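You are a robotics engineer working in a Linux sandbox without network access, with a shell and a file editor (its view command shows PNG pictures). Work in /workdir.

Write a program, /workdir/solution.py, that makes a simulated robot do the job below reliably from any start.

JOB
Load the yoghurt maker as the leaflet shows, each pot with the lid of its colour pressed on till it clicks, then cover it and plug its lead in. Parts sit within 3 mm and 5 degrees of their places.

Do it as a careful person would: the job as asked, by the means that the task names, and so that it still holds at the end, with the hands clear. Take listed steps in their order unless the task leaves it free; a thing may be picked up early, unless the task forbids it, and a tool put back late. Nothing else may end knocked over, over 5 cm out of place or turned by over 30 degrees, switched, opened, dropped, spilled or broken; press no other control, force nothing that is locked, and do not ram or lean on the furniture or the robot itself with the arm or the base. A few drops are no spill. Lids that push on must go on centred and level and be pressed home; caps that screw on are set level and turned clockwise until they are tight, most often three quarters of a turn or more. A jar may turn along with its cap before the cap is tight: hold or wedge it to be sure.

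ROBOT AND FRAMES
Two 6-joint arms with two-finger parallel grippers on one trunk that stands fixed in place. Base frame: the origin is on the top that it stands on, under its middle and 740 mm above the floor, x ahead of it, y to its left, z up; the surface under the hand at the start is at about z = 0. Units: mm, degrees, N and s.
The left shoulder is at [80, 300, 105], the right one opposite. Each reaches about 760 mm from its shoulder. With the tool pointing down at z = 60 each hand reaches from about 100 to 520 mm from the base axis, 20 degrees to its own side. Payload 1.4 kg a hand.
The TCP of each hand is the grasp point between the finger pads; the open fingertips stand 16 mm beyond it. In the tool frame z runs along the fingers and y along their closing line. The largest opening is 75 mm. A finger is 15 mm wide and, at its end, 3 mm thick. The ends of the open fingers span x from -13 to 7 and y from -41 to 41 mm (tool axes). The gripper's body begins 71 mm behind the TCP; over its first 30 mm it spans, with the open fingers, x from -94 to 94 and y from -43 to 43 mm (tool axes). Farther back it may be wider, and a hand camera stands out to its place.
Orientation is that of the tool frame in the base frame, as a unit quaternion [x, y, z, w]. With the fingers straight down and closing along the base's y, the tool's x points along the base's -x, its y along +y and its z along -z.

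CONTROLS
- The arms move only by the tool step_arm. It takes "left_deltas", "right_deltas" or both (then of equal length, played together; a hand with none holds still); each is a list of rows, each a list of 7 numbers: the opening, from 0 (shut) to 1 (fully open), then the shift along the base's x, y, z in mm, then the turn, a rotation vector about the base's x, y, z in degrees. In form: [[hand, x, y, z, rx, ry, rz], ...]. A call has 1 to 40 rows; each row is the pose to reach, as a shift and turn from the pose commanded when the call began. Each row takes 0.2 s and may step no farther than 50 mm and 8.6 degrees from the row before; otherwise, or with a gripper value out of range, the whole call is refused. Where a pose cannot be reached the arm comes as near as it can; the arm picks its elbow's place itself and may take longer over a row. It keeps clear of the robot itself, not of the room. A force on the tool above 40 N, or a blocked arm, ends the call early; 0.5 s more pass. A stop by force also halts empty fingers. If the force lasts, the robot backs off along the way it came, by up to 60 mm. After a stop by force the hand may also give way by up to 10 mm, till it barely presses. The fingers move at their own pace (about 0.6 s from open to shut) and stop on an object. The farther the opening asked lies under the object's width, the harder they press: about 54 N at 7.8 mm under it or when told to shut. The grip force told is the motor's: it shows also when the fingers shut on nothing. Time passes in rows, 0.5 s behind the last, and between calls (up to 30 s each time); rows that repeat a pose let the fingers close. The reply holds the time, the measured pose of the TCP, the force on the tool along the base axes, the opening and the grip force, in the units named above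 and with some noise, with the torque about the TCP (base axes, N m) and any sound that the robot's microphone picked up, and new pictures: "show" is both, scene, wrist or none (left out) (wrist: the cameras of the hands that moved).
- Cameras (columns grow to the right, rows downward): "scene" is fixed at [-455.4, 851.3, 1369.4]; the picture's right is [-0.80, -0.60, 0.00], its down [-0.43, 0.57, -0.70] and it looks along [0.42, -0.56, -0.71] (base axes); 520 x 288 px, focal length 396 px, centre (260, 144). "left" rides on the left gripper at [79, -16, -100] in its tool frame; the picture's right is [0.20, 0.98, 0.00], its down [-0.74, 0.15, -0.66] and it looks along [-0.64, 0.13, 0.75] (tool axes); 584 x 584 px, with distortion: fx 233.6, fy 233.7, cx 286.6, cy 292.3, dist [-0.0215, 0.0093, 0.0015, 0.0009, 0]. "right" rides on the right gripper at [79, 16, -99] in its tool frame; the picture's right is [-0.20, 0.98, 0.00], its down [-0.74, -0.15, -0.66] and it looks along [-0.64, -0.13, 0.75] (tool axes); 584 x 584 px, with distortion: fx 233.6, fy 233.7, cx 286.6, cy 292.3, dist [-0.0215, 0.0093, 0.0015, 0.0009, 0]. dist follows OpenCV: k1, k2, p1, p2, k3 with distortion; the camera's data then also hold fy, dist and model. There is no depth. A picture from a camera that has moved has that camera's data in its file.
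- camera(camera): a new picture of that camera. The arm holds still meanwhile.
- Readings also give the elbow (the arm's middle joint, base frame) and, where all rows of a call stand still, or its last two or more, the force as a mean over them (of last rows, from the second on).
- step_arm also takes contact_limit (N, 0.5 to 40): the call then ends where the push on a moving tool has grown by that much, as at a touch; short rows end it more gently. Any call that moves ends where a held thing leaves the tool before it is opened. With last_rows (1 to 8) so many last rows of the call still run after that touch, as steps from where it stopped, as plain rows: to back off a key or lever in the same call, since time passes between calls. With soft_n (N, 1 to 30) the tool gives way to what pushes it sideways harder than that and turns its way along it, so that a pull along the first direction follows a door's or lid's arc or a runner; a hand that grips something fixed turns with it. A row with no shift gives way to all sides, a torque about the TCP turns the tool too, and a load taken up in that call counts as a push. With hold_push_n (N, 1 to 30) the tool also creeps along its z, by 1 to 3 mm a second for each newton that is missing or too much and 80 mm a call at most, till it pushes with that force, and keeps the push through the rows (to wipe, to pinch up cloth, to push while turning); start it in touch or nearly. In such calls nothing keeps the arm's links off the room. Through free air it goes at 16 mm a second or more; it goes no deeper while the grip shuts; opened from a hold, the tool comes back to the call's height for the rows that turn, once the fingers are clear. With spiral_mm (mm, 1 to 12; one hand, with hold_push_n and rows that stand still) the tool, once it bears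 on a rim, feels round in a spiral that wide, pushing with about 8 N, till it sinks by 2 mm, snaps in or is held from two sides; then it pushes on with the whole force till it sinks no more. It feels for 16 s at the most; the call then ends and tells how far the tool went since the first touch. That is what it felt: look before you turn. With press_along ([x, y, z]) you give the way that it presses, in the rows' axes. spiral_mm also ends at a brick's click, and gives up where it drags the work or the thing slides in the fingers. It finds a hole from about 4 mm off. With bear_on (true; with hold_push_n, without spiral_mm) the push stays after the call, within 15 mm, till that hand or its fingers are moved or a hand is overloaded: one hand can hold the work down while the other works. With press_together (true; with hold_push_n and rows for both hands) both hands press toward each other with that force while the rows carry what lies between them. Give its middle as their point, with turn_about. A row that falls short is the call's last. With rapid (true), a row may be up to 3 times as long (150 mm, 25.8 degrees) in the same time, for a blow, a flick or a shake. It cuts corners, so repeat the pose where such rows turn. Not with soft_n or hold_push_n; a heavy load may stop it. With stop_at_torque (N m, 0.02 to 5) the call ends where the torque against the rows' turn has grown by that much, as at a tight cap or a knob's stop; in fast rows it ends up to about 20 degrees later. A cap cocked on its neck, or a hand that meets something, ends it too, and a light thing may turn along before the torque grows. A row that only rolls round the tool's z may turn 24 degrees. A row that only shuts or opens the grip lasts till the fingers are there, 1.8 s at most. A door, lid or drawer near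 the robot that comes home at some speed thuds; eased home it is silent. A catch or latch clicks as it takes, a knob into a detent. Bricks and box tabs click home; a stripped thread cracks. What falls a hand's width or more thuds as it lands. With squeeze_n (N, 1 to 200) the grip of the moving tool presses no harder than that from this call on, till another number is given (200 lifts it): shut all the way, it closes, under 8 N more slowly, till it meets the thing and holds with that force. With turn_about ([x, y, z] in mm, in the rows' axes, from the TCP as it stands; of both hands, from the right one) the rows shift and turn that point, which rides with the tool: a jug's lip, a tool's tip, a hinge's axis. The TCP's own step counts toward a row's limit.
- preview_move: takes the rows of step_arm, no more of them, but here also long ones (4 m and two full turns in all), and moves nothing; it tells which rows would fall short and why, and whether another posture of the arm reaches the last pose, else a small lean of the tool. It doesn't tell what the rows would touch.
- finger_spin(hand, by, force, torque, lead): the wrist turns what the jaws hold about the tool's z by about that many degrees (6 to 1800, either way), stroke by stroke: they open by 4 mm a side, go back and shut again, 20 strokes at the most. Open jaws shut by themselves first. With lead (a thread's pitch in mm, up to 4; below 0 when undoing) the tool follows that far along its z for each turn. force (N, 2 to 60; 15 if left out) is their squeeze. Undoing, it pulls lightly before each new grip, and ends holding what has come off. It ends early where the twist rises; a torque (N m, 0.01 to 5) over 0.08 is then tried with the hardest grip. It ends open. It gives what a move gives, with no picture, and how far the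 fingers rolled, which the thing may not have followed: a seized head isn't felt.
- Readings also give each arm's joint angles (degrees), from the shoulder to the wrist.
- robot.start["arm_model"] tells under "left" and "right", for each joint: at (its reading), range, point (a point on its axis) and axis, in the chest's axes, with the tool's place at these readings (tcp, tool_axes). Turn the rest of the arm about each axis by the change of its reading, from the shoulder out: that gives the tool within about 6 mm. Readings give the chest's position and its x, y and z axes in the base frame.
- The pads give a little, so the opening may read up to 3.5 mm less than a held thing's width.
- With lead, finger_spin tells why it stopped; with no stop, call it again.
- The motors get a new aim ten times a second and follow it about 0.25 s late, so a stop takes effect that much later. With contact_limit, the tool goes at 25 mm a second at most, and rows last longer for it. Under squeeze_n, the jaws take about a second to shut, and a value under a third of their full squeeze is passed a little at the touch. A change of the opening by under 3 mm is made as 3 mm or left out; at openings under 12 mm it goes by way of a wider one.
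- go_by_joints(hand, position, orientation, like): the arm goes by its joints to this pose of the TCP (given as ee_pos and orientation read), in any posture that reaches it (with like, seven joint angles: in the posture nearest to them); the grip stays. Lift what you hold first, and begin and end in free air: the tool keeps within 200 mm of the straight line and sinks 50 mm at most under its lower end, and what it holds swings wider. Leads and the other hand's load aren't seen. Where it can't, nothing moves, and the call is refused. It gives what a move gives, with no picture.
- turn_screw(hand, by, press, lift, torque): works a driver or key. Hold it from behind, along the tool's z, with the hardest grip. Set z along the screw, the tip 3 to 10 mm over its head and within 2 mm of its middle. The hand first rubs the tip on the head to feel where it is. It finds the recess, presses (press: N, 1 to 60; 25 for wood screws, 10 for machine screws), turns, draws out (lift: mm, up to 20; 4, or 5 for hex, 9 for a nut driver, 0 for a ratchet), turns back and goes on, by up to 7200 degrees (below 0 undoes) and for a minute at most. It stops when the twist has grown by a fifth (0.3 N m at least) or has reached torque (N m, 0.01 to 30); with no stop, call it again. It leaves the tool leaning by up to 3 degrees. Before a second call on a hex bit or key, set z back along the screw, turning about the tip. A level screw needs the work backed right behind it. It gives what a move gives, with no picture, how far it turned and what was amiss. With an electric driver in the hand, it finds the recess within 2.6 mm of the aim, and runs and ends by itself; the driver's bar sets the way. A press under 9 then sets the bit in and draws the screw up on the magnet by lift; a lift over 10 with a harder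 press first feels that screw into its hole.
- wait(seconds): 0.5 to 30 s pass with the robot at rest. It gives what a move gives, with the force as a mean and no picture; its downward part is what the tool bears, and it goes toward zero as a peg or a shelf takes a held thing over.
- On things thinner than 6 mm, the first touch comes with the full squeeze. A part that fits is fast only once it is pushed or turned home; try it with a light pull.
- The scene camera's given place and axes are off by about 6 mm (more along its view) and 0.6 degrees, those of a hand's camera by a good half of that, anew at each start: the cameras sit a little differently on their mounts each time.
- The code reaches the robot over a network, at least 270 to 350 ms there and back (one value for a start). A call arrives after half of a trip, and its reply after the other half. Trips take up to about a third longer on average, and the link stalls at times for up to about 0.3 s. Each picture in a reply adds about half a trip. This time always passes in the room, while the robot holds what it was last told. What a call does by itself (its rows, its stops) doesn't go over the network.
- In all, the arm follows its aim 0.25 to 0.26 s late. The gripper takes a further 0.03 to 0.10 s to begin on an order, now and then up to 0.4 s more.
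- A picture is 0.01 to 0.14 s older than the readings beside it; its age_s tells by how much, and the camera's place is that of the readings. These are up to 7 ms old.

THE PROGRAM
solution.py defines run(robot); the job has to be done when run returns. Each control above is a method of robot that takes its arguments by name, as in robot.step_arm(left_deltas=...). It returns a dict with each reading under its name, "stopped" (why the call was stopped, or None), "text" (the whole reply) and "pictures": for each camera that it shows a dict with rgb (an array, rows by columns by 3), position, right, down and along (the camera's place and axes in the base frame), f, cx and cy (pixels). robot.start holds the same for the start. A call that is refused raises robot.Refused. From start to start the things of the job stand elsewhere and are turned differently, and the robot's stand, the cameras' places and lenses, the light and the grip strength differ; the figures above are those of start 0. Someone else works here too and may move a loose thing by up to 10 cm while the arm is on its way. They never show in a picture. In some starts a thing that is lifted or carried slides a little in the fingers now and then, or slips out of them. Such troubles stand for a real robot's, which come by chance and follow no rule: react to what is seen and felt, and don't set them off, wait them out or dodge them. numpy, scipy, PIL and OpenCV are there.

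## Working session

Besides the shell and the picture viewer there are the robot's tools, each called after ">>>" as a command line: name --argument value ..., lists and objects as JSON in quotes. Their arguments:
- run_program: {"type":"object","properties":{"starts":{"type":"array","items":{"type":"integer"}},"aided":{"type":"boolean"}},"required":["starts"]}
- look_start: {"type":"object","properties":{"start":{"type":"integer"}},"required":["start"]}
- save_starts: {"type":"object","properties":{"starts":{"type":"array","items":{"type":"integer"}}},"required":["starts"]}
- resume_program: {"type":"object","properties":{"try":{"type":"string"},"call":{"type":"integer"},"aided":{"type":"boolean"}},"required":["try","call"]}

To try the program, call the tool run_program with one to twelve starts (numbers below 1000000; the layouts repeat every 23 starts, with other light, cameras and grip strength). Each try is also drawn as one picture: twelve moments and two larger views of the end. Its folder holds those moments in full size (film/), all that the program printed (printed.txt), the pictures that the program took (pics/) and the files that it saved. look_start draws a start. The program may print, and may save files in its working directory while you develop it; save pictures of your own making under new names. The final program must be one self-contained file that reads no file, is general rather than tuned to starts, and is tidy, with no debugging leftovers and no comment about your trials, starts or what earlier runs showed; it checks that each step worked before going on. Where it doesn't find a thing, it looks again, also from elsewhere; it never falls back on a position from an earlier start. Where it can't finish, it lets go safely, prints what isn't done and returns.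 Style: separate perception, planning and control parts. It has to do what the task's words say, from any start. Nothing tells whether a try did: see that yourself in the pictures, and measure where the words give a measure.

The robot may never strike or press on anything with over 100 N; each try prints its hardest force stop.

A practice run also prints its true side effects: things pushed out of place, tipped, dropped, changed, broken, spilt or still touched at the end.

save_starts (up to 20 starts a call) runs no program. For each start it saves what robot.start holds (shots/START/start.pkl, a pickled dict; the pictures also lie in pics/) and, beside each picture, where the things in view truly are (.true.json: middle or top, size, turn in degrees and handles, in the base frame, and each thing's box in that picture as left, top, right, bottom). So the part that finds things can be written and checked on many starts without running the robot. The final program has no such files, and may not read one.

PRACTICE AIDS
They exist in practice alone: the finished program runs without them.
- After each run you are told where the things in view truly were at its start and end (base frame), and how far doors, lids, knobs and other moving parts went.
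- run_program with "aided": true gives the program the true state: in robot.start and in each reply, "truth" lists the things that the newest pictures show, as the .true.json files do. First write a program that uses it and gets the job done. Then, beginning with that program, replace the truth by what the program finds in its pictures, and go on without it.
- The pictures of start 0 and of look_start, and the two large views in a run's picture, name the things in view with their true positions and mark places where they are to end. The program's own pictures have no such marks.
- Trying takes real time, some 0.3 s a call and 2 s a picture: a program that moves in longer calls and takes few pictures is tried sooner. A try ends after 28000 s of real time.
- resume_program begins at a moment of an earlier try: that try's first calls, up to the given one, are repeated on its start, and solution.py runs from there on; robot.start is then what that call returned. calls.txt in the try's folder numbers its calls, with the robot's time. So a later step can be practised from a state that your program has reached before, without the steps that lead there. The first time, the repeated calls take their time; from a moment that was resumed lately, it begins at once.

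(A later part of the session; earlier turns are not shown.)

```bash
cd /workdir && cat src/60_room.py src/65_plan.py
```

```text
# =============================================================================
# Planning: the room that a hand needs
# =============================================================================

MAST = [(0, 0, 56, 48), (0, 0, 30, 900)]        # upright cylinders: x, y, radius, top
MAST_GUARD = [(0, 0, 56, 62), (0, 0, 42, 900)]  # what the robot keeps hands out of
JOINT_MARGIN, LEAST_GAP, LEEWAY = 4.0, 1.5, 25.0


def hand_balls(arm, opening):
    """Balls (x, y, z, radius) in the tool frame that trace the fingers, the body, the wrist and the camera."""
    z, far, near, thick = np.transpose([
        (16, -6.5, 6.5, 2.5), (8, -12, 7, 3.5), (0, -18, 8, 4.5), (-8, -24, 8.5, 5.5), (-16, -31, 9, 7), (-24, -38, 9.5, 9.5),
        (-32, -47, 10, 12), (-40, -59, 10.5, 15), (-46, -72, 10.5, 17), (-52, -93, 11, 20), (-71, -93, 11, 21.5)])
    fingers = [np.c_[x, side * (opening / 2 + y), z, 0 * z]
               for x in np.linspace(far, near, 4) for y in (0 * z, thick) for side in (1, -1)]
    body = list(product((-94, -42, 11), (-43, 0, 43), (-58, -101), (0,)))
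    return np.vstack(fingers + [body, (-44, 0, -135, 35), (-44, 0, -175, 35), (84, 17 * arm.linkage.side, -105, 21)])


def load_balls(load):
    """Points round the foot of a held thing, in the tool frame. The wide cover may hang a good deal lower."""
    if load is None:
        return np.zeros((0, 4))
    return np.c_[apply(load.pose, rings((RADIUS[load.kind],), -25 * (load.kind == "cover"))), np.zeros(16)]


def gaps(poses, balls, solids):
    """For each upright cylinder, how near the balls come to it in these tool poses."""
    solids = np.array(solids, float)
    if not len(poses) or not len(balls):
        return np.full(len(solids), np.inf)
    points = np.vstack([apply(pose, balls[:, :3]) for pose in poses])[:, None]
    aside = np.hypot(points[..., 0] - solids[:, 0], points[..., 1] - solids[:, 1]) - solids[:, 2]
    above = points[..., 2] - solids[:, 3]
    distance = np.where((aside > 0) & (above > 0), np.hypot(aside, above), np.maximum(aside, above))
    return (distance - np.tile(balls[:, 3], len(poses))[:, None]).min(0)


def arm_rods(linkage, joints):
    """Rods (end, end, radius) round an arm's base plate, shoulder and upper arm, which the robot keeps hands out of."""
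    shoulder = linkage.frames(joints)[0]
    joint, elbow = apply(shoulder, [(0, 0, 0), (0, 0, linkage.UPPER)])
    return [(linkage.base + (0, -77, 26), linkage.base + (0, 77, 26), 45), (linkage.base + (0, 0, 85), joint, 54),
            (joint, elbow, 48)]


def rod_gap(points, sizes, start, end, radius):
    along = np.clip((points - start) @ (end - start) / length(end - start) ** 2, 0, 1)
    return (np.linalg.norm(points - start - np.outer(along, end - start), axis=1) - sizes).min() - radius


@dataclass
class Shaft:
    """The way up from a working pose to the height of travel."""
    pose: np.ndarray
    offsets: tuple = ((0.0,) * 6,)      # shifts and turns of the pose, by growing height
    cost: float = 0.0
    opening: float = FULL_OPENING       # of the fingers, for which there is room in it

    def at(self, height):
        offsets = np.transpose(self.offsets)
        change = [np.interp(height, offsets[2], values) for values in offsets]
        return moved(self.pose, np.r_[change[:2], height, change[3:]])

    @property
    def height(self):
        return self.offsets[-1][2]

    @property
    def top(self):
        return self.at(self.height)

    def between(self, start, end):
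        """Poses from one height to another."""
        return [self.at(height) for height in np.linspace(start, end, 2 + int(abs(end - start) / 20))]


def shaft_over(arm, pose, balls, ceiling, margin=JOINT_MARGIN, leeway=0.0):
    """Straight up till all balls are over the ceiling, or None if there is no way.

    Where the joints' range ends, the hand leans outwards by up to the leeway, and is drawn in.
    """
    calibration, inward = arm.calibration, unit(bearing(arm.linkage.base - pose[:3, 3]))
    rise = max(0.0, ceiling - (apply(pose, balls[:, :3])[:, 2] - balls[:, 3]).min())
    offsets, pull, tilt, strain = [], 0.0, 0.0, calibration.strain(pose)
    for height in np.linspace(0, rise, 1 + math.ceil(rise / 12)):
        while True:
            offset = np.r_[height * UP + pull * inward, tilt * np.cross(UP, inward)]
            there = moved(pose, offset)
            if calibration.room(there) >= margin and calibration.strain(there) <= strain:
                break
            if tilt + 1 <= min(leeway, height / 5):
                tilt += 1
            elif pull + 4 <= 1.4 * height:
                pull += 4
            else:
                return None
        offsets.append(offset)
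    return Shaft(pose, tuple(offsets))


def stance(arm, swing, radius, z, tilt):
    """A pose that faces away from the arm's foot."""
    return hand_pose(arm.linkage.base + radius * unit(swing) + z * UP, swing, tilt)


def rest_pose(arm):
    return stance(arm, -60 * arm.linkage.side, 190, 175, 3)


class Space:
    """Finds free ways for one hand among the things of a scene, while the other arm rests."""

    def __init__(self, scene, arms):
        self.scene, self.arms = scene, arms
        self.shunned = []       # moves that have turned out not to work

    @property
    def ceiling(self):
        """The height over which hands and loads travel."""
        return max([118.0] + [solid[3] + 22 for solid in self.scene.solids()])

    def body_gap(self, arm, poses, balls):
        """How near the hand comes to the mast and the arms' feet, and the arm to the mast, as the robot reckons it."""
        resting = [rod for other in self.arms if other is not arm
                   for rod in arm_rods(other.linkage, other.linkage.joints(rest_pose(other)))]
        found = [99.0]
        for pose in poses:
            wrist = apply(pose, -Linkage.TOOL) * [1, 1, 0]
            found.append(rod_gap(np.zeros((1, 3)), MAST_GUARD[1][2], arm.linkage.base, wrist, 25))
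            if pose[0, 3] < 310:
                joints = arm.calibration.joints(pose)
                read = arm.linkage.forward(joints)
                points = apply(read, balls[:, :3])
                found += [rod_gap(points, 0.4 * balls[:, 3], *rod) for rod in resting + arm_rods(arm.linkage, joints)]
                found.append(gaps([read], balls, MAST_GUARD).min())
        return min(found)

    def failures(self, arm, pose, opening):
        """How often a grip like this one has turned out not to work."""
        changes = (difference(pose, move.pick.pose) for move in self.shunned if (move.arm, move.pick.opening) == (arm, opening))
        return sum(length(change[:3]) < 15 and length(change[3:]) < 7 for change in changes)

    def best_shaft(self, arm, choices, opening, without=(), load=None, floor=0.0, leeway=0.0, give=0.0):
        """Of (cost, pose) choices, the shaft that costs least once tight spots count too; None if all are blocked.

        The hand must also have room where it gives way downwards under a push.
        """
        hand, carried, ceiling = hand_balls(arm, opening), load_balls(load), self.ceiling
        solids = self.scene.solids(without) + MAST + [(0, 0, 9999, floor)]
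        best = None
        for cost, pose in sorted(choices, key=lambda choice: choice[0]):
            if best and cost >= best.cost:
                break
            shaft = shaft_over(arm, pose, np.vstack([hand, carried]), ceiling, leeway=leeway)
            if shaft is None:
                continue
            poses = [moved(pose, offset) for offset in shaft.offsets]
            drawn_in = [pose for pose, offset in zip(poses, shaft.offsets) if offset[:2].any()]
            free = np.minimum(gaps(poses + [raised(pose, -give)], hand, solids), gaps(drawn_in, carried, solids) - 4)
            body = self.body_gap(arm, poses, hand) if free.min() >= LEAST_GAP else 0.0
            if body >= LEAST_GAP:
                tightness = (np.maximum(1 - free / 12, 0) ** 2).sum() + 2 * max(0.0, 1 - body / 25) ** 2
                stretch = arm.calibration.strain(pose) + max(0.0, 1 - arm.calibration.room(pose) / 20)
                shaft.opening = opening
                shaft.cost = (cost + 3 * tightness + 2 * stretch + length(shaft.offsets[-1][:2]) / 40
                              + 6 * self.failures(arm, pose, opening))
                best = min(best or shaft, shaft, key=lambda shaft: shaft.cost)
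        return best

    def way_up(self, arm, balls):
        """From where the tool is to the height of travel. A load is kept level if that can be done."""
        margin = min(1.0, arm.calibration.room(arm.tool))
        for leeway in (0, 3, 8, LEEWAY) if arm.load else (LEEWAY,):
            shaft = shaft_over(arm, arm.tool, balls, self.ceiling, margin, leeway)
            if shaft:
                return shaft.between(0, shaft.height)
        return line(arm.tool, raised(arm.tool, 50))

    def route(self, arm, end, opening, load=None):
        """Up, round the arm's foot where nothing is in the way, and on to a pose at the height of travel."""
        balls = np.vstack([hand_balls(arm, opening), load_balls(load)])
        base, up = arm.linkage.base, self.way_up(arm, balls)
        start, solids = up[-1], self.scene.solids() + MAST
        least_room = min(0.0, arm.calibration.room(start), arm.calibration.room(end)) - 2

        def free(poses):
            return np.r_[gaps(poses, balls, solids), self.body_gap(arm, poses, balls)]

        @cache
        def is_open(one, other, wanted):
            path = sweep(base, stops[one], stops[other])
            return (min(map(arm.calibration.room, path)) > least_room
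                    and (free(path) > np.minimum(at_ends - 3, wanted)).all())

        at_ends, (stops, detours) = free([start, end]), self.detours(arm, start, end)
        for wanted, detour in product((10.0, 1.0), detours):
            legs = list(zip([0, *detour], [*detour, 1]))
            if all(is_open(*leg, wanted) for leg in legs):
                return up + [pose for one, other in legs for pose in sweep(base, stops[one], stops[other])]
        raise Trouble(f"the {arm.name} hand finds no free way")

    @staticmethod
    def detours(arm, start, end):
        """Poses to pass through, beginning with start and end, and lists of their numbers to try in turn."""
        base, stops = arm.linkage.base, [start, end]
        swings, radii = zip(*((bearing(pose[:3, 3] - base), apart(pose[:3, 3], base)) for pose in stops))

        def numbered(poses):
            stops.extend(poses)
            return list(range(len(stops) - len(poses), len(stops)))

        def beside(pose, swing, radius):
            steps = [(other - radius) * unit(swing) for other in (min(*radii, 450), 300, 210)]
            return [shift(*step) @ pose for step in steps + [90 * unit(angle) for angle in (0, 50, -50)]]

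        leaving, arriving = (numbered(beside(*one)) for one in zip((start, end), swings, radii))
        height, tilt = max(start[2, 3], end[2, 3]), (lean(start @ DOWN) + lean(end @ DOWN)) / 2
        middles = numbered([stance(arm, np.mean(swings), radius, height, tilt) for radius in (np.mean(radii), 300, 210)])
        direct = [[]] if apart(start[:3, 3], end[:3, 3]) < 80 else []
        pairs = sorted(product(leaving, arriving), key=sum)
        return stops, (direct + [list(pair) for pair in zip(leaving[:3], arriving)] + [[middle] for middle in middles]
                       + [[one, *middle, other] for middle in [[]] + [[one] for one in middles] for one, other in pairs])

# =============================================================================
# Planning: grips and moves
# =============================================================================

@dataclass
class Grip:
    height: float       # over the thing's foot
    width: float
    approach: float     # the opening on the way to it
    release: float      # the opening that lets it go
    fitting_tilt: float  # the most that the hand may lean when it fits the thing into the maker


GRIPS = {"pot": Grip(39, 53.3, 75, 64, 35), "lid": Grip(12.5, 54.4, 75, 66, 45), "cover": Grip(77, 31, 60, 55, 45),
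         "plug": Grip(10, 18.9, 45, 40, 5), "maker": Grip(36, 20.7, 40, 40, 10)}
TILTS = (15, 10, 20, 5, 25, 0, 30, 35, 40, 45, 50, 55, 60, 64, 68, 72, 76, 77.5)
TIP = 16.0              # from the TCP to the fingers' ends
WEB = 36.0              # from the maker's middle to the wall between two wells
PLUG_FORCE, DRAG_FORCE = 30.0, 7.0
EASY_COST, STAGE_COST, DRAG_COST = 8.0, 2.0, 9.0


def grip_pose(kind, tilt):
    """The tool in the frame of a thing that it grips, heading along x. A level hand holds by its very tips."""
    level = max(0.0, tilt - 55) / 20
    return hand_pose((GRIPS[kind].height + 4 * level) * UP, 0, tilt) @ shift(0, 0, -9 - 4 * level)


@dataclass
class Move:
    """What to do with a thing next: "fit" it into the maker, "stage" it nearer, or "drag" it into reach."""
    action: str
    arm: object
    thing: Thing
    pick: Shaft
    goal: np.ndarray
    cost: float


def cheapest(moves):
    return min(filter(None, moves), key=lambda move: move.cost, default=None)


class Planner(Space):
    """Chooses arms, grips and places."""

    def shun(self, move):
        self.shunned.append(move)

    def nearest_arm(self, place):
        return min(self.arms, key=lambda arm: apart(arm.linkage.base, place))

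    def site(self, arm, place, grip, opening, **options):
        """The best shaft to a round thing's place, from any side."""
        outward, step = bearing(place - arm.linkage.base), 5 if apart(place, arm.linkage.base) < 160 else 15
        choices = [(abs(aside) / 45, standing(place, outward + aside) @ grip) for aside in range(-90, 91, step)]
        return self.best_shaft(arm, choices, opening, **options)

    def drop_site(self, arm, load, place, without=()):
        """The best shaft down which a held thing, posed in the tool frame, gets to a place."""
        give = 7.0 if load.kind == "lid" and place[2] > DECK else 0.0
        return self.site(arm, place, inverse(load.pose), GRIPS[load.kind].release, load=load, without=without, give=give)

    def carry(self, action, arm, thing, goal, original=None):
        """The best way for one arm to take a thing to a goal in one grip, or None."""
        best, sizes = None, GRIPS[thing.kind]
        for opening, tilt in product((sizes.approach, sizes.release), TILTS):
            cost = abs(tilt - 14) / 10 + 2 * (opening < sizes.approach)
            if action == "fit" and tilt > sizes.fitting_tilt or best and cost >= best.cost:
                continue
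            grip = grip_pose(thing.kind, tilt)
            pick = self.site(arm, thing.place, grip, opening, without=[original], floor=thing.place[2])
            drop = pick and self.drop_site(arm, replace(thing, pose=inverse(grip)), goal, [thing, original])
            if drop:
                best = cheapest([best, Move(action, arm, thing, pick, goal, cost + pick.cost + drop.cost)])
        return best

    def spots(self, thing, arm):
        """Free places, the handiest for this arm and for the one at the maker first."""
        fitter = self.nearest_arm(self.scene.maker.place)

        def cost(spot):
            ranges = [apart(spot, one.linkage.base) for one in (arm, fitter)]
            return (sum(max(0, 260 - far) * 3 + max(0, far - 330) for far in ranges)
                    + 3 * max(0.0, 170 - length(spot)) + 0.2 * apart(spot, thing.place))

        spread = []
        for spot in sorted(self.scene.free_spots(thing), key=cost):
            if len(spread) < 12 and all(apart(spot, other) > 40 for other in spread):
                spread.append(spot)
        return spread

    def staging(self, arm, thing, goal):
        """A move to a free place from which the thing can be fitted."""
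        fitter = self.nearest_arm(self.scene.maker.place)
        if not self.carry("stage", arm, thing, thing.place):
            return None
        for spot in self.spots(thing, arm):
            move = self.carry("stage", arm, thing, spot)
            if move and self.carry("fit", fitter, replace(thing, pose=standing(spot)), goal, thing):
                return replace(move, cost=move.cost + STAGE_COST)
        return None

    def dragging(self, lid):
        """A move that draws a lid by the shut fingertips: nearer if it is far, or away from an arm's foot.

        The tips hook over the far edge if they get there. If they only press on the top they may slide,
        so then the stroke is too short for them to slide off and flip the lid.
        """
        arm = self.nearest_arm(lid.place)
        outward, far = bearing(lid.place - arm.linkage.base), apart(lid.place, arm.linkage.base)

        def tips(out, *angles):
            return hand_pose(lid.place + HEIGHT["lid"] * UP + out * unit(outward), *angles) @ shift(0, 0, -TIP)

        if far > 400:       # with the camera out to one side
            choices = [(tilt / 10 + (36 - out) / 4, tips(out, outward, tilt, roll))
                       for out, tilt, roll in product((36, 16, 4), (45, 52, 58, 63), (90, -90))]
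        else:
            choices = [(abs(aside) / 45 + out / 4, tips(out, outward + aside, tilt))
                       for out, tilt, aside in product((0, 6, 16), (0, 5, 10, 20), range(-60, 61, 5))]
        pick = self.best_shaft(arm, choices, 0, without=[lid])
        if pick is None or 160 < far <= 400:
            return None
        out = apart(apply(pick.pose, TIP * UP), lid.place)
        stroke = 24 if far <= 400 else -80 if out > RADIUS["lid"] else -out - 20

        def open_part(aside):
            steps = np.outer(np.linspace(0, stroke, 11), unit(outward + aside))
            free = [gaps([shift(*step) @ pick.pose], hand_balls(arm, 0), self.scene.solids([lid])).min() > 5
                    and self.scene.has_room(lid, lid.place + step, 2) for step in steps[1:]]
            return steps[np.cumprod(free).sum()]

        way = max(map(open_part, (0, 20, -20)), key=lambda way: round(length(way)))
        return Move("drag", arm, lid, pick, lid.place + way, DRAG_COST + pick.cost) if length(way) > 15 else None

    def next_move(self, things, goal):
        """The best move for getting any of these things to a goal in the maker, or None."""
        fitter = self.nearest_arm(self.scene.maker.place)
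        things = sorted(things, key=lambda thing: apart(thing.place, fitter.linkage.base))
        move = cheapest(self.carry("fit", fitter, thing, goal) for thing in things)
        for thing in things:
            if move and move.cost < EASY_COST:
                break
            move = cheapest([move, thing.kind == "lid" and self.dragging(thing)]
                            + [self.staging(arm, thing, goal) for arm in self.arms])
        return move

    def plugging(self, plug, maker, margin, without=()):
        """The best grip for taking the plug to the socket of a maker in this pose and pushing it home, or None.

        The hand heads towards the lead, so that its camera looks down on the socket.
        The joints have to stay a margin from their limits.
        """
        seat = maker @ PLUG_SEAT
        tail, anchor = apply(seat, (-70, 0, 0)), apply(plug.pose, (-450, 0, 0))
        in_the_way = crosses_cylinder(anchor - maker[:3, 3], tail[None] - maker[:3, 3], RADIUS["maker"] + 10, 99).any()
        strain = (50 * in_the_way + max(0.0, apart(tail, anchor) - 420) / 15 + (apart(seat[:3, 3], plug.place) / 120) ** 4
                  + (wrap(bearing(seat[:, 0]) - bearing(plug.pose[:, 0])) / 90) ** 2)
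        moves = []
        for arm, tilt in product(self.arms, (0, 3, GRIPS["plug"].fitting_tilt)):
            grip = turn(2, 180) @ grip_pose("plug", tilt)
            joints = arm.calibration.joints(seat @ grip)
            room = min(arm.linkage.room(joints + arm.linkage.give(joints, PLUG_FORCE * seat[:3, 0])),
                       *(arm.calibration.room(seat @ shift(*offset) @ grip) for offset in ((0, 0, 0), (-30, 0, 25))))
            pick = room > margin and self.best_shaft(arm, [(0.0, plug.pose @ grip)], GRIPS["plug"].approach, without,
                                                     floor=plug.place[2], leeway=LEEWAY)
            if pick:
                cost = strain + pick.cost + tilt / 10 + 2 * max(0.0, 1 - room / 10)
                moves.append(Move("fit", arm, plug, pick, seat[:3, 3], cost))
        return cheapest(moves)

    def maker_turn(self, plug, reluctance):
        """By how much to turn the maker for the plug to reach its socket; not at all if that is nearly as good."""
        options = [(move.cost + abs(angle) / 90 + reluctance * bool(angle), angle)
                   for angle in range(-180, 181, 5) if abs(angle) != 5
                   for move in [self.plugging(plug, self.scene.maker.pose @ turn(2, angle), 4, self.scene.loose)] if move]
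        if not options:
            raise Trouble("there is no way to get the plug into the socket")
        return min(options)[1]

    def stroke(self, angle):
        """A grip on a wall between two wells by which the empty maker can be turned that far."""
        maker = self.scene.maker
        arm, choices = self.nearest_arm(maker.place), []
        for wall, side, tilt in product(range(0, 360, 60), (90, -90), (0, 5, 10)):
            grip = turn(2, wall) @ standing((WEB, 0, 0), side) @ grip_pose("maker", tilt)
            end = maker.pose @ turn(2, angle) @ grip
            if shaft_over(arm, end, hand_balls(arm, 40), self.ceiling):
                choices.append((tilt / 10 + 2 * max(0.0, 1 - arm.calibration.room(end) / 20), maker.pose @ grip))
        pick = self.best_shaft(arm, choices, GRIPS["maker"].approach, without=[maker])
        if pick is None:
            raise Trouble("there is no way to take hold of the maker")
        return Move("turn", arm, maker, pick, maker.place, pick.cost)

    def lookout(self, place, arm=None):
        """An arm, and a pose from which its camera has a near look at a place."""
        arm = arm or self.nearest_arm(place)
        radius = float(np.clip(apart(place, arm.linkage.base) - 70, 190, 560))
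        tilt = np.interp(radius, (300, 560), (15, 48))
        return arm, stance(arm, bearing(place - arm.linkage.base), radius, self.ceiling + 70, tilt)
```

```bash
cd /workdir && cat src/70_control.py src/75_handle.py
```

```text
# =============================================================================
# Control: moving soft arms precisely
# =============================================================================

def read_pose(reply, name):
    pose = shift(*reply[name + "_ee_pos"])
    pose[:3, :3] = Rotation.from_quat(reply[name + "_orientation"]).as_matrix()
    return pose


def stated_mount(reply, name):
    picture = reply["pictures"][name]
    camera = shift(*picture["position"])
    camera[:3, :3] = Rotation.from_matrix(np.transpose([picture[axis] for axis in ("right", "down", "along")])).as_matrix()
    return inverse(read_pose(reply, name)) @ camera


class Arm:
    """One arm. It is told true poses, and corrects what its soft joints leave over."""
    ROW_SHIFT, ROW_TURN, ROW_ELBOW, CALL_ROWS = 46.0, 8.0, 8.0, 40
    TOUCH, BLOCKED = 5.0, 14.0

    def __init__(self, robot, name):
        self.robot, self.name = robot, name
        self.linkage = Linkage(name)
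        self.calibration = Calibration(self.linkage)
        self.calibration.mount = stated_mount(robot.start, name)
        self.note(robot.start)
        self.aim, self.asked_opening = self.read, FULL_OPENING
        self.load = None        # the held thing, posed in the tool frame
        self.snapped = False    # whether a snap was heard since this was last reset
        self.held_off = False   # whether the robot cut the last move short to keep clear of itself

    def note(self, reply):
        self.reply, self.read = reply, read_pose(reply, self.name)
        self.joints = self.linkage.joints(self.read)
        self.opening = reply[self.name + "_grip_width"]
        self.force = np.array(reply[self.name + "_ft_force"])

    @property
    def tool(self):
        return self.calibration.tool(self.joints)

    def view(self):
        """What the hand camera shows once the arm has stopped swinging."""
        for _ in range(0 if self.name in self.reply.get("pictures", {}) else 4):
            before = self.joints
            self.send([self.aim], look=True)
            if abs(self.joints - before).max() < 0.4:
                break
        return View(self.reply["pictures"][self.name], self.calibration.mount, self.tool, self.opening)

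    def as_read(self, pose):
        return self.linkage.forward(self.calibration.joints(pose))

    def deltas(self, start, aims, opening):
        return {self.name + "_deltas": [[opening / FULL_OPENING, *map(float, difference(start, aim))] for aim in aims]}

    def may_follow(self, path, opening):
        """Whether the robot would find the arm clear of itself all along a path of true poses."""
        reply = self.robot.preview_move(**self.deltas(self.aim, map(self.as_read, path), opening))
        return "would meet" not in reply["text"]

    def send(self, aims, look=False):
        """Play aims as rows."""
        poses = [self.aim]
        for aim in aims:
            bend = abs(self.linkage.joints(aim)[2] - self.linkage.joints(poses[-1])[2])
            poses += line(poses[-1], aim, self.ROW_SHIFT, self.ROW_TURN, bend / self.ROW_ELBOW)
        for first in range(1, len(poses), self.CALL_ROWS):
            part = poses[first:first + self.CALL_ROWS]
            self.note(self.robot.step_arm(**self.deltas(poses[first - 1], part, self.asked_opening),
                                          show="wrist" if look else "none"))
            text, stopped = self.reply["text"], self.reply["stopped"]
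            self.snapped |= bool(re.search(r"heard.*(snap|click)", text))
            self.held_off = "would meet" in text
            fell_short = re.search(rf"out of reach[^(]*\b{len(part)}\b", text)
            self.aim = self.read if stopped or self.held_off or fell_short else part[-1]
            if stopped:
                raise Trouble(f"the {self.name} arm was stopped")
            if self.held_off:
                return

    def follow(self, path):
        """Move through true poses, leaving the joints' lag as it comes."""
        aims = [self.as_read(pose) for pose in path]
        for _ in range(4):
            self.send(aims + aims[-1:])
            miss = difference(self.read, aims[-1])
            if length(miss[:3]) < 24 and length(miss[3:]) < 6:
                return
            nearest = int(np.argmin([length(difference(self.read, aim)[:3]) for aim in aims]))
            self.aim, aims = self.read, aims[nearest + 2:] or aims[-1:]
        raise Trouble(f"the {self.name} hand does not get to where it should")

    def nudge(self, pose):
        """Move straight to a true pose nearby, keeping up the lead that the aim has now."""
        change = difference(self.read, self.as_read(pose))
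        if length(change[3:]) < 0.9:
            change[3:] = 0
        aim = moved(self.aim, change)
        self.send(line(self.aim, aim, 12) + [aim])

    def settle(self, pose, within=0.7, rise=4.0, tries=5):
        """Nudge the tool until the readings put it straight over or under the pose."""
        for _ in range(tries):
            miss = difference(self.tool, pose)
            if length(miss[:2]) < within and abs(miss[2]) < rise and length(miss[3:]) < 1.3:
                return
            self.nudge(raised(pose, -miss[2]) if abs(miss[2]) < rise else pose)
            if self.force[2] > self.BLOCKED + 6:
                raise Trouble(f"the {self.name} hand met something")

    def sink(self, shaft, beyond=0.0):
        """Feel down a shaft to its foot, or that much beyond. Returns the height at which the tool stopped."""
        for _ in range(40):
            height = self.tool[2, 3] - shaft.pose[2, 3]
            if height < 0.8 - beyond or self.force[2] > (self.TOUCH if height < 6 else self.BLOCKED):
                break
            self.nudge(shaft.at(max(height - np.clip(height / 2, 2.5, 6), -beyond)))
            if self.held_off:
                break
        return self.tool[2, 3] - shaft.pose[2, 3]

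    def lead(self):
        """How far the motors' aim is ahead of the joints."""
        return self.linkage.joints(self.aim) - self.joints

    def short_of(self, goal, way):
        return float((goal[:3, 3] - self.tool[:3, 3]) @ way)

    def bear(self, goal, way, force, lead):
        """Push along a way with a force beyond that of the given lead, keeping in line with the goal."""
        joints = self.calibration.joints(shift(*(-self.short_of(goal, way) * way)) @ goal)
        aim = self.linkage.forward(joints + lead + self.linkage.give(joints, force * way))
        self.send(line(self.aim, aim, 6) + [aim] * 2)

    def set_opening(self, opening):
        self.asked_opening = opening
        self.send([self.aim] * 3)

    def holds(self, kind):
        return self.asked_opening == 0 and abs(self.opening - GRIPS[kind].width) < 4


# =============================================================================
# Control: handling things
# =============================================================================

class Handler:
    """Takes things and sets them down, checking each move by eye and by feel."""

    def __init__(self, arms, scene, planner):
        self.arms, self.scene, self.planner = arms, scene, planner
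        self.way_back = None    # the shaft from which the held thing came

    def go(self, arm, end, then=()):
        opening = arm.opening if arm.load else arm.asked_opening
        arm.follow(self.planner.route(arm, end, opening, arm.load) + list(then))

    def park(self, arm):
        if apart(arm.tool[:3, 3], rest_pose(arm)[:3, 3]) > 30:
            self.go(arm, rest_pose(arm))

    def travel(self, arm, end, opening=None, then=()):
        """Go to a pose at the height of travel, with the other arm out of the way, and look."""
        for other in self.arms:
            if other is not arm:
                self.park(other)
        if opening is not None:
            arm.asked_opening = opening
        self.go(arm, end, then)
        return arm.view()

    def descend(self, arm, shaft, height, opening=None):
        return self.travel(arm, shaft.top, opening, shaft.between(shaft.height, min(height, shaft.height)))

    def look_at(self, place, arm=None):
        view = self.travel(*self.planner.lookout(place, arm), FULL_OPENING)
        self.scene.take_in(view)
        for thing in self.scene.loose:
            if apart(thing.place, place) < 40:
                self.scene.confirm(view, thing, 12)

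    def inspect(self, move):
        """Hover over a thing and measure it and its neighbours. False if it is not there."""
        view = self.travel(move.arm, move.pick.top, move.pick.opening or FULL_OPENING)
        self.scene.take_in(view)
        if move.thing in self.scene.loose and self.scene.confirm(view, move.thing, 8):
            return True
        self.scene.forget(move.thing)
        return False

    def is_allowed(self, move):
        try:
            path = self.planner.route(move.arm, move.pick.top, move.pick.opening)[::-3][:30][::-1]
        except Trouble:
            return False
        return move.arm.may_follow(path + [raised(move.pick.pose, -3)], move.pick.opening)

    def vetted(self, arm, plan):
        """The best move that plan() gives, leaving out any that the robot would not let this hovering arm make."""
        for _ in range(8):
            move = plan()
            if move is None or move.arm is not arm:
                break
            if self.is_allowed(move):
                return move
            self.planner.shun(move)
        return None

    def close_in(self, move):
        """Come down near a thing and measure it again. Returns the shaft to it."""
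        arm, thing, shaft = move.arm, move.thing, move.pick
        hold, top = inverse(thing.pose) @ shaft.pose, thing.place[2] + HEIGHT[thing.kind]
        near = max(top + 45 - shaft.pose[2, 3], top + 10 - (shaft.pose @ arm.calibration.mount)[2, 3])
        if not self.scene.confirm(self.descend(arm, shaft, near, shaft.opening), thing, 5):
            raise Trouble(f"the {thing.name} is no longer where it was")
        shaft = replace(shaft, pose=thing.pose @ hold)
        arm.settle(shaft.at(top + 22 - shaft.pose[2, 3]), within=1.0)
        return shaft

    def grip(self, arm, shaft, kind):
        """Sink to the foot of a shaft and shut the fingers on what is there."""
        if arm.sink(shaft) > 6:
            raise Trouble(f"the fingers met something on their way to the {kind}")
        arm.set_opening(0)
        if not arm.holds(kind):
            raise Trouble(f"the fingers missed the {kind}")

    def pick_up(self, move, lift=60.0):
        arm, thing = move.arm, move.thing
        shaft = self.close_in(move)
        self.grip(arm, shaft, thing.kind)
        arm.load, self.way_back = replace(thing, pose=pose_in_hand(arm.tool, thing)), shaft
        self.scene.lifted(thing)
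        arm.nudge(shaft.at(20))
        arm.follow(shaft.between(30, min(lift, shaft.height)))
        self.check_load(arm)

    def check_load(self, arm):
        """Measure how the held thing sits in the fingers. Returns the picture, and the thing in the base frame."""
        view = arm.view()
        if not arm.holds(arm.load.kind):
            raise Trouble(f"the {arm.load.name} has slipped out of the fingers")
        measure_load(view, arm.load)
        return view, replace(arm.load, pose=view.tool @ arm.load.pose)

    def let_go(self, arm, shaft):
        """Open the fingers, rise from the thing and look."""
        arm.set_opening(GRIPS[arm.load.kind].release)
        arm.load = None
        arm.nudge(raised(arm.tool, 22))
        arm.follow(shaft.between(35, max(35.0, min(65.0, shaft.height))))
        return arm.view()

    def set_down(self, arm, shaft):
        """Stand the held thing on the table at the foot of a shaft."""
        self.descend(arm, shaft, 30)
        self.check_load(arm)
        arm.settle(shaft.at(15), within=3.0)
        if arm.sink(shaft, beyond=20) > 15:
            raise Trouble(f"something is in the way of the {arm.load.name}")
        thing = replace(arm.load, pose=arm.tool @ arm.load.pose, error=4.0)
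        thing.pose = standing(thing.place * [1, 1, 0], bearing(thing.pose[:, 0]))
        self.scene.loose.append(thing)
        self.let_go(arm, shaft)

    def stage(self, move):
        """Take a thing to a free place."""
        arm = move.arm
        self.pick_up(move)
        shaft = self.planner.drop_site(arm, arm.load, move.goal)
        if shaft:
            self.travel(arm, shaft.top)
            self.scene.take_in(*self.check_load(arm))
        if not shaft or not self.scene.has_room(arm.load, move.goal):
            shaft = self.way_back
        self.set_down(arm, shaft)

    def drag(self, move):
        """Draw a lid over the table under the shut fingertips."""
        arm, lid = move.arm, move.thing
        shaft = self.close_in(move)
        lead, way = arm.lead(), (move.goal - lid.place) * [1, 1, 0]
        arm.sink(shaft, beyond=8)
        for pose in [shaft.pose] * 2 + line(shaft.pose, shift(*way) @ shaft.pose, 10):
            arm.bear(pose, -UP, DRAG_FORCE, lead)
        arm.bear(pose, -UP, 0, lead)
        lid.pose, lid.error = shift(*(0.75 * way)) @ lid.pose, 12.0
        arm.follow(line(arm.tool, raised(arm.tool, 50)))
        self.look_at(lid.place, arm)

    def find_maker_again(self, arm, held=None, doubt=5.0):
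        """Measure the maker from where the hand is; if it has been moved, look for it."""
        if not self.scene.track_maker(arm.view(), held, doubt):
            raise Trouble("the maker is not where it was")

    def turn_maker(self, angle, home):
        """Turn the empty maker by one stroke, and bring it back towards its home place."""
        move = self.planner.stroke(angle)
        arm, maker = move.arm, move.thing
        self.travel(arm, move.pick.top, GRIPS["maker"].approach)
        self.find_maker_again(arm, doubt=8)
        shaft = self.planner.stroke(angle).pick
        hold = inverse(maker.pose) @ shaft.pose
        self.descend(arm, shaft, 45)
        self.find_maker_again(arm)
        shaft = replace(shaft, pose=maker.pose @ hold)
        arm.settle(shaft.at(25), within=1.0)
        self.grip(arm, shaft, "maker")
        hold, end = inverse(maker.pose) @ arm.tool, standing((*home[:2], maker.place[2]), bearing(maker.pose[:, 0]) + angle)
        for _ in range(2):
            arm.nudge(raised(maker.pose, 4) @ hold)
        for pose in line(maker.pose, end, 20, 12):
            arm.nudge(raised(pose, 4) @ hold)
        maker.pose = standing((*(arm.tool @ inverse(hold))[:2, 3], end[2, 3]), bearing((arm.tool @ inverse(hold))[:, 0]))
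        arm.follow([maker.pose @ hold])
        arm.set_opening(GRIPS["maker"].release)
        arm.follow(self.planner.way_up(arm, hand_balls(arm, arm.opening)))
        self.find_maker_again(arm, doubt=12)

    def bring(self, arm, seat, entry):
        """Carry the held thing to over its seat in the maker. Returns the shaft to the seat."""
        def plan():
            for drop in (0, 4):     # what is held low down falls the last bit
                shaft = self.planner.drop_site(arm, arm.load, apply(self.scene.maker.pose, seat + drop * UP))
                if shaft:
                    return shaft
            raise Trouble(f"there is no room to fit the {arm.load.name} in this grip")

        self.travel(arm, plan().top)
        self.find_maker_again(arm, self.check_load(arm)[1], doubt=8)
        shaft = plan()
        self.descend(arm, shaft, entry + 12)
        return shaft

    def line_up(self, arm, shaft, seat, entry):
        """Steer the held thing by eye to the entry height straight over a seat. Returns the corrected shaft."""
        heading = bearing((shaft.pose @ arm.load.pose)[:, 0])
        for _ in range(3):
            self.find_maker_again(arm, self.check_load(arm)[1])
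            shaft = replace(shaft, pose=standing(apply(self.scene.maker.pose, seat), heading) @ inverse(arm.load.pose))
            miss = difference(shaft.at(entry), arm.tool)
            arm.settle(shaft.at(entry))
            if length(miss[:2]) < 2.5 and miss[2] < 6:
                break
        return shaft

    def insert(self, arm, seat, entry, depth):
        """Lower the held thing to within a depth of its seat, feeling round for the way in if it lands on a rim.

        Returns the shaft to the seat, and the motors' lead in free air.
        """
        shaft = self.bring(arm, seat, entry)
        for x, y in ((0, 0), (0, 0), (2.5, 0), (-2.5, 0), (0, 2.5), (0, -2.5)):
            shaft = self.line_up(arm, shaft, seat + (x, y, 0), entry)
            lead, arm.snapped = arm.lead(), False
            if arm.sink(shaft, beyond=10) < depth:
                return shaft, lead
            arm.bear(shaft.pose, -UP, 0, lead)
            arm.nudge(shaft.at(entry + 4))
        raise Trouble(f"the {arm.load.name} does not go down into its place")

    def press_home(self, arm, shaft, lead):
        """Press the held lid down till it snaps on, and ease off. False if it does not."""
        with suppress(Trouble):     # the snap may come with a stop by force
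            for force in range(6, 36, 3):
                if not arm.snapped and arm.force[2] < 34:
                    arm.bear(shaft.pose, -UP, force, lead)
        arm.bear(shaft.pose, -UP, 0, lead)
        return arm.snapped

    def offer_plug(self, arm, aside):
        """Carry the held plug to just before and over the socket. Returns the tool's pose for the seated plug."""
        def before(gap, height):    # with the nose a little up, for it droops under a push
            return self.scene.maker.pose @ shift(gap, aside, height) @ PLUG_SEAT @ turn(1, -2.5) @ inverse(arm.load.pose)

        arm.follow(sweep(arm.linkage.base, arm.tool, before(PLUG_NOSE + 22, 26), 15, 4))
        for gap, height in ((10, 14), (4, 10)):
            if not self.scene.track_socket(*self.check_load(arm)):
                raise Trouble("the socket is not to be seen")
            if lean(before(0, 0) @ DOWN) > 8:
                raise Trouble("the plug has swung round in the fingers")
            arm.settle(before(PLUG_NOSE + gap, height), within=1.2)
        arm.sink(Shaft(before(PLUG_NOSE + 3, 3.5)))
        return before(0, 0)

    def push_plug(self, arm, seated):
        """Slide the plug's nose down into the socket's mouth and push it in till it snaps. False if it does not."""
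        way, lead, goal = -self.scene.maker.pose[:3, 0], arm.lead(), raised(seated, 3.5)

        def push(force, rock=(0, 0, 0)):
            """Bear on the plug, giving way to the socket in height and keeping it straight."""
            nonlocal goal
            if not arm.snapped:
                askew = difference(arm.tool, seated)[3:]
                goal = moved(goal, np.r_[0, 0, np.clip(arm.force[2] / 6, -1, 1), 0.5 * askew])
                arm.bear(moved(goal, np.r_[0, 0, 0, self.scene.maker.pose[:3, :3] @ rock]), way, force, lead)

        arm.snapped, depths = False, []
        for force in (1, 3, 6):
            arm.bear(goal, way, force, lead)
            depths.append(-arm.short_of(seated, way))
        for _ in range(10):
            if arm.force[2] > arm.TOUCH + 1 or arm.tool[2, 3] < seated[2, 3] - 3 or -arm.short_of(seated, way) > depths[2] + 2:
                break
            goal = raised(goal, -1.5)
            arm.bear(goal, way, 6, lead)
        with suppress(Trouble):     # the snap may come with a stop by force
            for force in range(9, 25, 3):
                push(force)
            if -arm.short_of(seated, way) > depths[1] + 10:     # the nose is in, not on the face
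                for force in (27, 30, 33):
                    push(force)
                for rock in ((0, 3, 0), (0, -3, 0), (0, 0, 3), (0, 0, -3)):
                    push(15)
                    push(30, rock)
        for force in range(0, -25, -4):
            arm.bear(goal, way, force, lead)
            if arm.snapped or arm.short_of(seated, way) > PLUG_NOSE + 2:
                break
        return arm.snapped

    def recover(self):
        """After trouble: rise clear, with the fingers open unless they still hold their load."""
        for arm in self.arms:
            if arm.load and not arm.holds(arm.load.kind):
                self.scene.hints.append(arm.tool[:3, 3] * [1, 1, 0])
                arm.load = None
            if not arm.load and arm.asked_opening == 0 and arm.opening > 3:
                arm.set_opening(min(FULL_OPENING, arm.opening + 14))
            if not arm.load or arm.load.kind != "plug":
                balls = np.vstack([hand_balls(arm, arm.opening), load_balls(arm.load)])
                arm.follow(self.planner.way_up(arm, balls))

    def put_back(self):
        """Return whatever is held to where it came from."""
        for arm in self.arms:
            if arm.load:
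                self.set_down(arm, self.way_back)
```

```bash
cd /workdir && cat src/80_job.py; cat exp/dev.py | head -120
```

```text
# =============================================================================
# The job
# =============================================================================

# As the leaflet shows: plain in the middle, then damson, then quince, which starts by the socket.
LEAFLET = [("white", 0), ("purple", 2), ("purple", 4), ("purple", 6), ("yellow", 1), ("yellow", 3), ("yellow", 5)]

# Stances (outward swing, radius, height, tilt) of a first and a second round of pictures.
SURVEYS = [[(40, 200, 250, 20), (-5, 200, 250, 20), (-50, 200, 250, 20), (-60, 170, 170, 3), (0, 190, 170, 3), (60, 190, 170, 3)],
           [(55, 200, 250, 30), (15, 200, 250, 30), (-25, 200, 250, 30), (-65, 190, 200, 10), (60, 190, 170, 3)]]


class Job:
    TRIES = 5

    def __init__(self, robot):
        self.robot = robot
        self.arms = [Arm(robot, "left"), Arm(robot, "right")]
        self.scene = Scene()
        self.planner = Planner(self.scene, self.arms)
        self.handler = Handler(self.arms, self.scene, self.planner)
        self.shots = {}

    def steps(self):
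        """The steps in their order, as (description, method, arguments)."""
        return ([("find the things", self.survey, ()), ("turn the socket towards the plug", self.face_socket, ())]
                + [(f"put a {colour} pot in well {well}", self.load_pot, (colour, well)) for colour, well in LEAFLET]
                + [(f"press a {colour} lid on the pot in well {well}", self.lid_pot, (colour, well)) for colour, well in LEAFLET]
                + [("put the cover on", self.put_cover_on, ()), ("plug the lead in", self.plug_in, ())])

    def survey(self):
        """Look round with both hands, calibrate the arms and map the table."""
        stances = SURVEYS[bool(self.shots)]
        for arm in self.arms:
            taken = []
            for swing, *rest in stances:
                self.handler.go(arm, stance(arm, -swing * arm.linkage.side, *rest))
                taken.append((arm.view(), arm.joints))
            arm.calibration.mount = measure_mount([view for view, _ in taken])
            for view, joints in taken:
                view.remount(arm.calibration.mount)
                self.shots[view] = arm.calibration, joints
        maker = calibrate_by_survey(self.shots)
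        if maker is None:
            raise Trouble("the maker is not to be seen")
        self.scene.maker = Thing("maker", "white", maker)
        for view in self.shots:
            self.scene.take_in(view)
        self.shots.clear()

    def search(self, kind, colour, found):
        """Look where the thing was, behind the maker and all over the table, till found() gives something."""
        known = [thing.place for thing in self.scene.loose if (thing.kind, thing.colour) == (kind, colour)]
        maker = self.scene.maker.place
        behind = maker + 90 * unit(bearing(maker - self.planner.nearest_arm(maker).linkage.base))
        sweeps = [(place, arm) for arm in sorted(self.arms, key=lambda arm: apart(arm.linkage.base, maker))
                  for swing, radius in product((0, 45, -45), (260, 480))
                  for place in [arm.linkage.base + radius * unit(swing)] if radius < 300 or self.scene.is_charted(place)]
        places = [(place, None) for place in self.scene.hints[-2:][::-1] + known[:3] + [behind]] + sweeps
        self.scene.hints = []
        result = found()
        while not result and places:
            self.handler.look_at(*places.pop(0))
            result = found()
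        if not result:
            raise Trouble(f"no {Thing(kind, colour, np.eye(4)).name} is to be found within reach")
        return result

    def fetch(self, kind, colour, seat):
        """Get a thing into the hand that can fit it, by way of other places if need be. Returns that arm."""
        def next_move(things):
            return self.planner.next_move(things, apply(self.scene.maker.pose, seat))

        actions = {"fit": self.handler.pick_up, "stage": self.handler.stage, "drag": self.handler.drag}
        for _ in range(10):
            for arm in self.arms:
                if arm.load:
                    return arm
            move = self.search(kind, colour, lambda: next_move(self.scene.of_kind(kind, colour)))
            try:
                if self.handler.inspect(move):
                    move = self.handler.vetted(move.arm, partial(next_move, [move.thing]))
                    if move:
                        actions[move.action](move)
            except Trouble:
                self.planner.shun(move)
                raise
        raise Trouble(f"the {kind} could not be fetched")

    def find_plug(self):
        return self.search("plug", "dark", lambda: max(self.scene.of_kind("plug", "dark"), default=None,
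                                                       key=lambda plug: plug.support))

    def face_socket(self):
        """While the maker is empty and light, turn it if the plug could not be pushed into its socket otherwise."""
        self.handler.look_at(self.find_plug().place)
        home = self.scene.maker.place.copy()
        for stroke in range(8):
            angle = self.planner.maker_turn(self.find_plug(), reluctance=0.7 if stroke else 2.0)
            if angle == 0:
                return
            self.handler.turn_maker(angle / math.ceil(abs(angle) / 45), home)
        raise Trouble("the maker does not turn")

    def fitted(self, arm, shaft, seat):
        """Let go of the thing in its seat, and see that it stays there."""
        part = replace(arm.load, pose=seat)
        if not self.scene.admit(self.handler.let_go(arm, shaft), part):
            raise Trouble(f"the {part.name} is not in its place")

    def load_pot(self, colour, well):
        seat = WELLS[well] + WELL_FLOOR * UP
        arm = self.fetch("pot", colour, seat)
        shaft, _ = self.handler.insert(arm, seat, DECK - WELL_FLOOR + 10, depth=8)
        self.fitted(arm, shaft, standing(seat))

    def lid_pot(self, colour, well):
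        seat = WELLS[well] + LID_SEAT * UP
        arm = self.fetch("lid", colour, seat)
        shaft, lead = self.handler.insert(arm, seat, WELL_FLOOR + HEIGHT["pot"] - LID_SEAT + 8, depth=7)
        if not self.handler.press_home(arm, shaft, lead):
            raise Trouble("the lid does not click")
        self.fitted(arm, shaft, standing(seat))

    def put_cover_on(self):
        seat = DECK * UP
        arm = self.fetch("cover", "green", seat)
        shaft, _ = self.handler.insert(arm, seat, LID_SEAT + HEIGHT["lid"] - DECK + 10, depth=3.5)
        self.fitted(arm, shaft, standing(seat))

    def plug_in(self):
        arm = next((arm for arm in self.arms if arm.load), None)
        if arm is None:
            plan = partial(self.planner.plugging, self.find_plug(), self.scene.maker.pose, margin=-6)
            move = plan()
            move = move and self.handler.inspect(move) and plan()
            if not move:
                raise Trouble("the plug cannot be taken")
            self.handler.pick_up(move, lift=40)
            arm = move.arm
        for aside in (0, -2.5, 2.5, -5, 5):
            seated = self.handler.offer_plug(arm, aside)
            if self.handler.push_plug(arm, seated):
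                break
        else:
            raise Trouble("the plug does not click in")
        balls = hand_balls(arm, GRIPS["plug"].release)
        shaft = shaft_over(arm, seated, balls, self.planner.ceiling, 0, LEEWAY) or Shaft(seated)
        self.fitted(arm, shaft, PLUG_SEAT)

    def quietly(self, action, *arguments):
        """Carry out an action. Returns the trouble that it ran into, or None."""
        try:
            action(*arguments)
        except (Trouble, self.robot.Refused, ValueError, ArithmeticError) as trouble:
            return trouble
        return None

    def attempt(self, action, arguments):
        """Try a step, and again after trouble. Returns the last trouble if it never works."""
        for _ in range(self.TRIES):
            trouble = self.quietly(action, *arguments)
            if trouble is None:
                break
            self.quietly(self.handler.recover)
            self.quietly(self.handler.put_back)
        return trouble

    def run(self):
        steps = self.steps()
        for index, (description, action, arguments) in enumerate(steps):
            trouble = self.attempt(action, arguments)
            if trouble:
                print(f"Could not {description}: {trouble}.")
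                print("Not done: " + "; ".join(step[0] for step in steps[index:]) + ".")
                self.quietly(self.handler.put_back)
                break
        else:
            print("The maker is loaded, covered and plugged in.")
        for arm in self.arms:
            self.quietly(self.handler.park, arm)


def run(robot):
    Job(robot).run()
import pickle,sys,os,copy,traceback,time as _time
np.set_printoptions(precision=1,suppress=True,linewidth=200)
RESUME=None
class Rec:
    def __init__(s,r,n=0): s.r=r; s.start=r.start; s.Refused=r.Refused; s.n=n; s.t=0; s.now=r.start.get('truth') or []; s.log=[]
    def __getattr__(s,n):
        def f(**k):
            o=getattr(s.r,n)(**k); s.n+=1; s.t=o.get('time_s',s.t); s.now=o.get('truth') or s.now
            x=[l for l in o['text'].split('\n') if not l.startswith(('left_','right_','time_s','chest','stops so far','every row')) and 'joints allow a turn' not in l]
            if x and x!=['taken']: T('!',' | '.join(x)[:230])
            s.log.append((s.n,{a:b for a,b in o.items() if a not in('pictures','text')})); return o
        return f
REC=None; TR=[]; VIEWS=[]; JOB=None
def T(*a): TR.append(f'{REC.n} {REC.t:.0f}s '+' '.join(str(round(x,2)) if isinstance(x,float) else str(x) for x in a))
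def tru(kind,near):
    nm={'pot':'yoghurt pot','lid':'lid','cover':'cover','plug':'plug','maker':'maker'}[kind]
    c=[t for t in REC.now if t['name'].endswith(nm)]
    if not c: return None
    t=min(c,key=lambda t:length(np.array(t['centre'])-near)); P=np.array(t['centre'],float)
    if kind=='maker': return apply(standing(P*[1,1,0],t['yaw']+180),[-9.5,-4.2,0]),wrap(t['yaw']+180)
    return P-[0,0,HEIGHT[kind]/2],t['tilt']
def wrapm(cls,name,after):
    old=getattr(cls,name)
    def f(self,*a,**k):
        r=old(self,*a,**k); after(self,r,*a,**k); return r
    setattr(cls,name,f)
FITS=[]
_fe=fit_edges
def fit_edges(*a,**k):
    f=_fe(*a,**k); FITS.append(f); del FITS[:-400]; return f
fs=lambda n=1:' '.join(f'{f.share:.2f}/{f.count}' for f in FITS[-n:])
def dsc(a,p): return f"t{lean(p@DOWN):.0f}/{wrap(bearing(np.cross(p[:3,1],UP))-bearing(p[:3,3]-a.linkage.base)):.0f}"
def onview(a,v):
    if len(REC.log)>1 and a.name+'_ee_pos' in REC.log[-2][1]:
        d=length(np.subtract(REC.log[-1][1][a.name+'_ee_pos'],REC.log[-2][1][a.name+'_ee_pos']))
        if d>.5 and (not VIEWS or VIEWS[-1]['n']!=REC.n): T(' drift',d)
    S=JOB.scene; VIEWS.append(dict(n=REC.n,arm=a.name,pic={k:x for k,x in v.picture.items() if k!='rgb'},mount=v.mount,tool=v.tool,opening=v.opening,load=copy.deepcopy(a.load),maker=copy.deepcopy(S.maker),fitted=copy.deepcopy(S.fitted),loose=copy.deepcopy(S.loose),truth=REC.now,by=sys._getframe(3).f_code.co_name))
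wrapm(Arm,'view',onview)
wrapm(Scene,'confirm',lambda s,r,v,t,d:T(' confirm',t.name,r,t.place,fs(),tru(t.kind,t.place)))
_tm=Scene.track_maker
def tm(s,*a):
    del FITS[:]; r=_tm(s,*a); f=max(FITS,key=lambda f:f.count*f.share); T(' maker',r,s.maker.place,bearing(s.maker.pose[:,0]),f'{f.share:.2f}/{f.count} n{len(FITS)}',tru('maker',s.maker.place)); return r
Scene.track_maker=tm
wrapm(Scene,'track_socket',lambda s,r,*a:T(' socket',r,apply(s.maker.pose,[133,0,0]),fs(2)))
wrapm(Scene,'admit',lambda s,r,v,p:T(' admit',r,fs(),FITS[-1].pose[:3,3]-s.on_maker(p).place,tru(p.kind,s.on_maker(p).place)))
_ml=measure_load
def measure_load(v,l):
    del FITS[:]; _ml(v,l); FITS[1:]=[best_fit(FITS[1:] or FITS)]
def onload(s,r,a):
    G=inverse(a.load.pose); T(' load',apply(G,[0,0,9]),'pitch',lean(G@DOWN),'lean',lean(r[1].pose),r[1].place,fs(2),'w',a.opening,tru(a.load.kind,r[1].place))
wrapm(Handler,'check_load',onload)
wrapm(Arm,'sink',lambda a,r,sh,**k:T(' sink',float(r),'off',difference(sh.pose,a.tool)[:2],'F',a.force))
wrapm(Arm,'bear',lambda a,r,g,w,F,l:T('  bear',F,difference(g,a.tool),a.force,a.snapped))
wrapm(Planner,'next_move',lambda s,m,t,g:T('plan',len(t),*((m.action,m.arm.name,m.thing.name,m.thing.place,dsc(m.arm,m.pick.pose),m.goal,float(m.cost)) if m else ())))
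wrapm(Planner,'maker_turn',lambda s,r,p,**k:T('turn',r,p.place,bearing(p.pose[:,0])))
wrapm(Planner,'lookout',lambda s,r,p,a=None:T('lookout',p))
wrapm(Job,'survey',lambda s,r:T('survey',s.scene.maker.place,[a.calibration.offsets for a in s.arms],' '.join(f'{t.colour[0]}{t.kind[:2]}{t.support:.1f}@{t.place[0]:.0f},{t.place[1]:.0f}' for t in s.scene.loose)))
def onq(s,r,action,*a):
    if r: T('TROUBLE',action.__name__,r); print(REC.n,action.__name__,a if action.__name__!='park' else '',str(r)[:100])
wrapm(Job,'quietly',onq)
_att=Job.attempt; STATES={}
def att(self,action,args):
    i=[(s[1].__name__,s[2]) for s in _steps(self)].index((action.__name__,args)); T('STEP',i,action.__name__,args,f'cpu{_time.process_time():.0f}')
    STATES[i]=pickle.dumps(dict(n=REC.n,scene={k:([vars(t) for t in v] if k in('loose','fitted') else vars(v) if k=='maker' and v else v) for k,v in vars(self.scene).items()},arms=[(a.calibration.offsets,a.calibration.mount,a.aim,a.asked_opening) for a in self.arms]))
    return _att(self,action,args)
Job.attempt=att; _steps=Job.steps
def run(robot):
    global REC,JOB
    REC=Rec(robot)
    if RESUME:
        st=pickle.loads(pickle.load(open(f'/workdir/runs/{RESUME[0]}/states.pkl','rb'))[RESUME[1]]); REC.n=st['n']
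        REC.start=dict(robot.start,pictures={h:dict(position=[0,0,0],right=[1,0,0],down=[0,1,0],along=[0,0,1]) for h in('left','right')})
    JOB=Job(REC)
    if RESUME:
        for k,v in st['scene'].items(): setattr(JOB.scene,k,[Thing(**t) for t in v] if k in('loose','fitted') else Thing(**v) if k=='maker' else v)
        for a,(o,m,aim,op) in zip(JOB.arms,st['arms']): a.calibration.adopt(o); a.calibration.mount=m; a.aim=aim; a.asked_opening=op; a.reply=dict(a.reply,pictures={})
        Job.steps=lambda s:_steps(s)[RESUME[1]:RESUME[2]]
    try: JOB.run()
    except Exception: print(traceback.format_exc()[-900:])
    finally:
        open('trace.txt','w').write('\n'.join(TR)+'\n'); pickle.dump(STATES,open('states.pkl','wb'))
        pickle.dump(([{k:(vars(x) if isinstance(x,Thing) else [vars(t) for t in x] if k in('loose','fitted') else x) for k,x in v.items()} for v in VIEWS],REC.log),open('views.pkl','wb'))
        print('calls',REC.n,'time',REC.t,'cpu',round(_time.process_time()))
```

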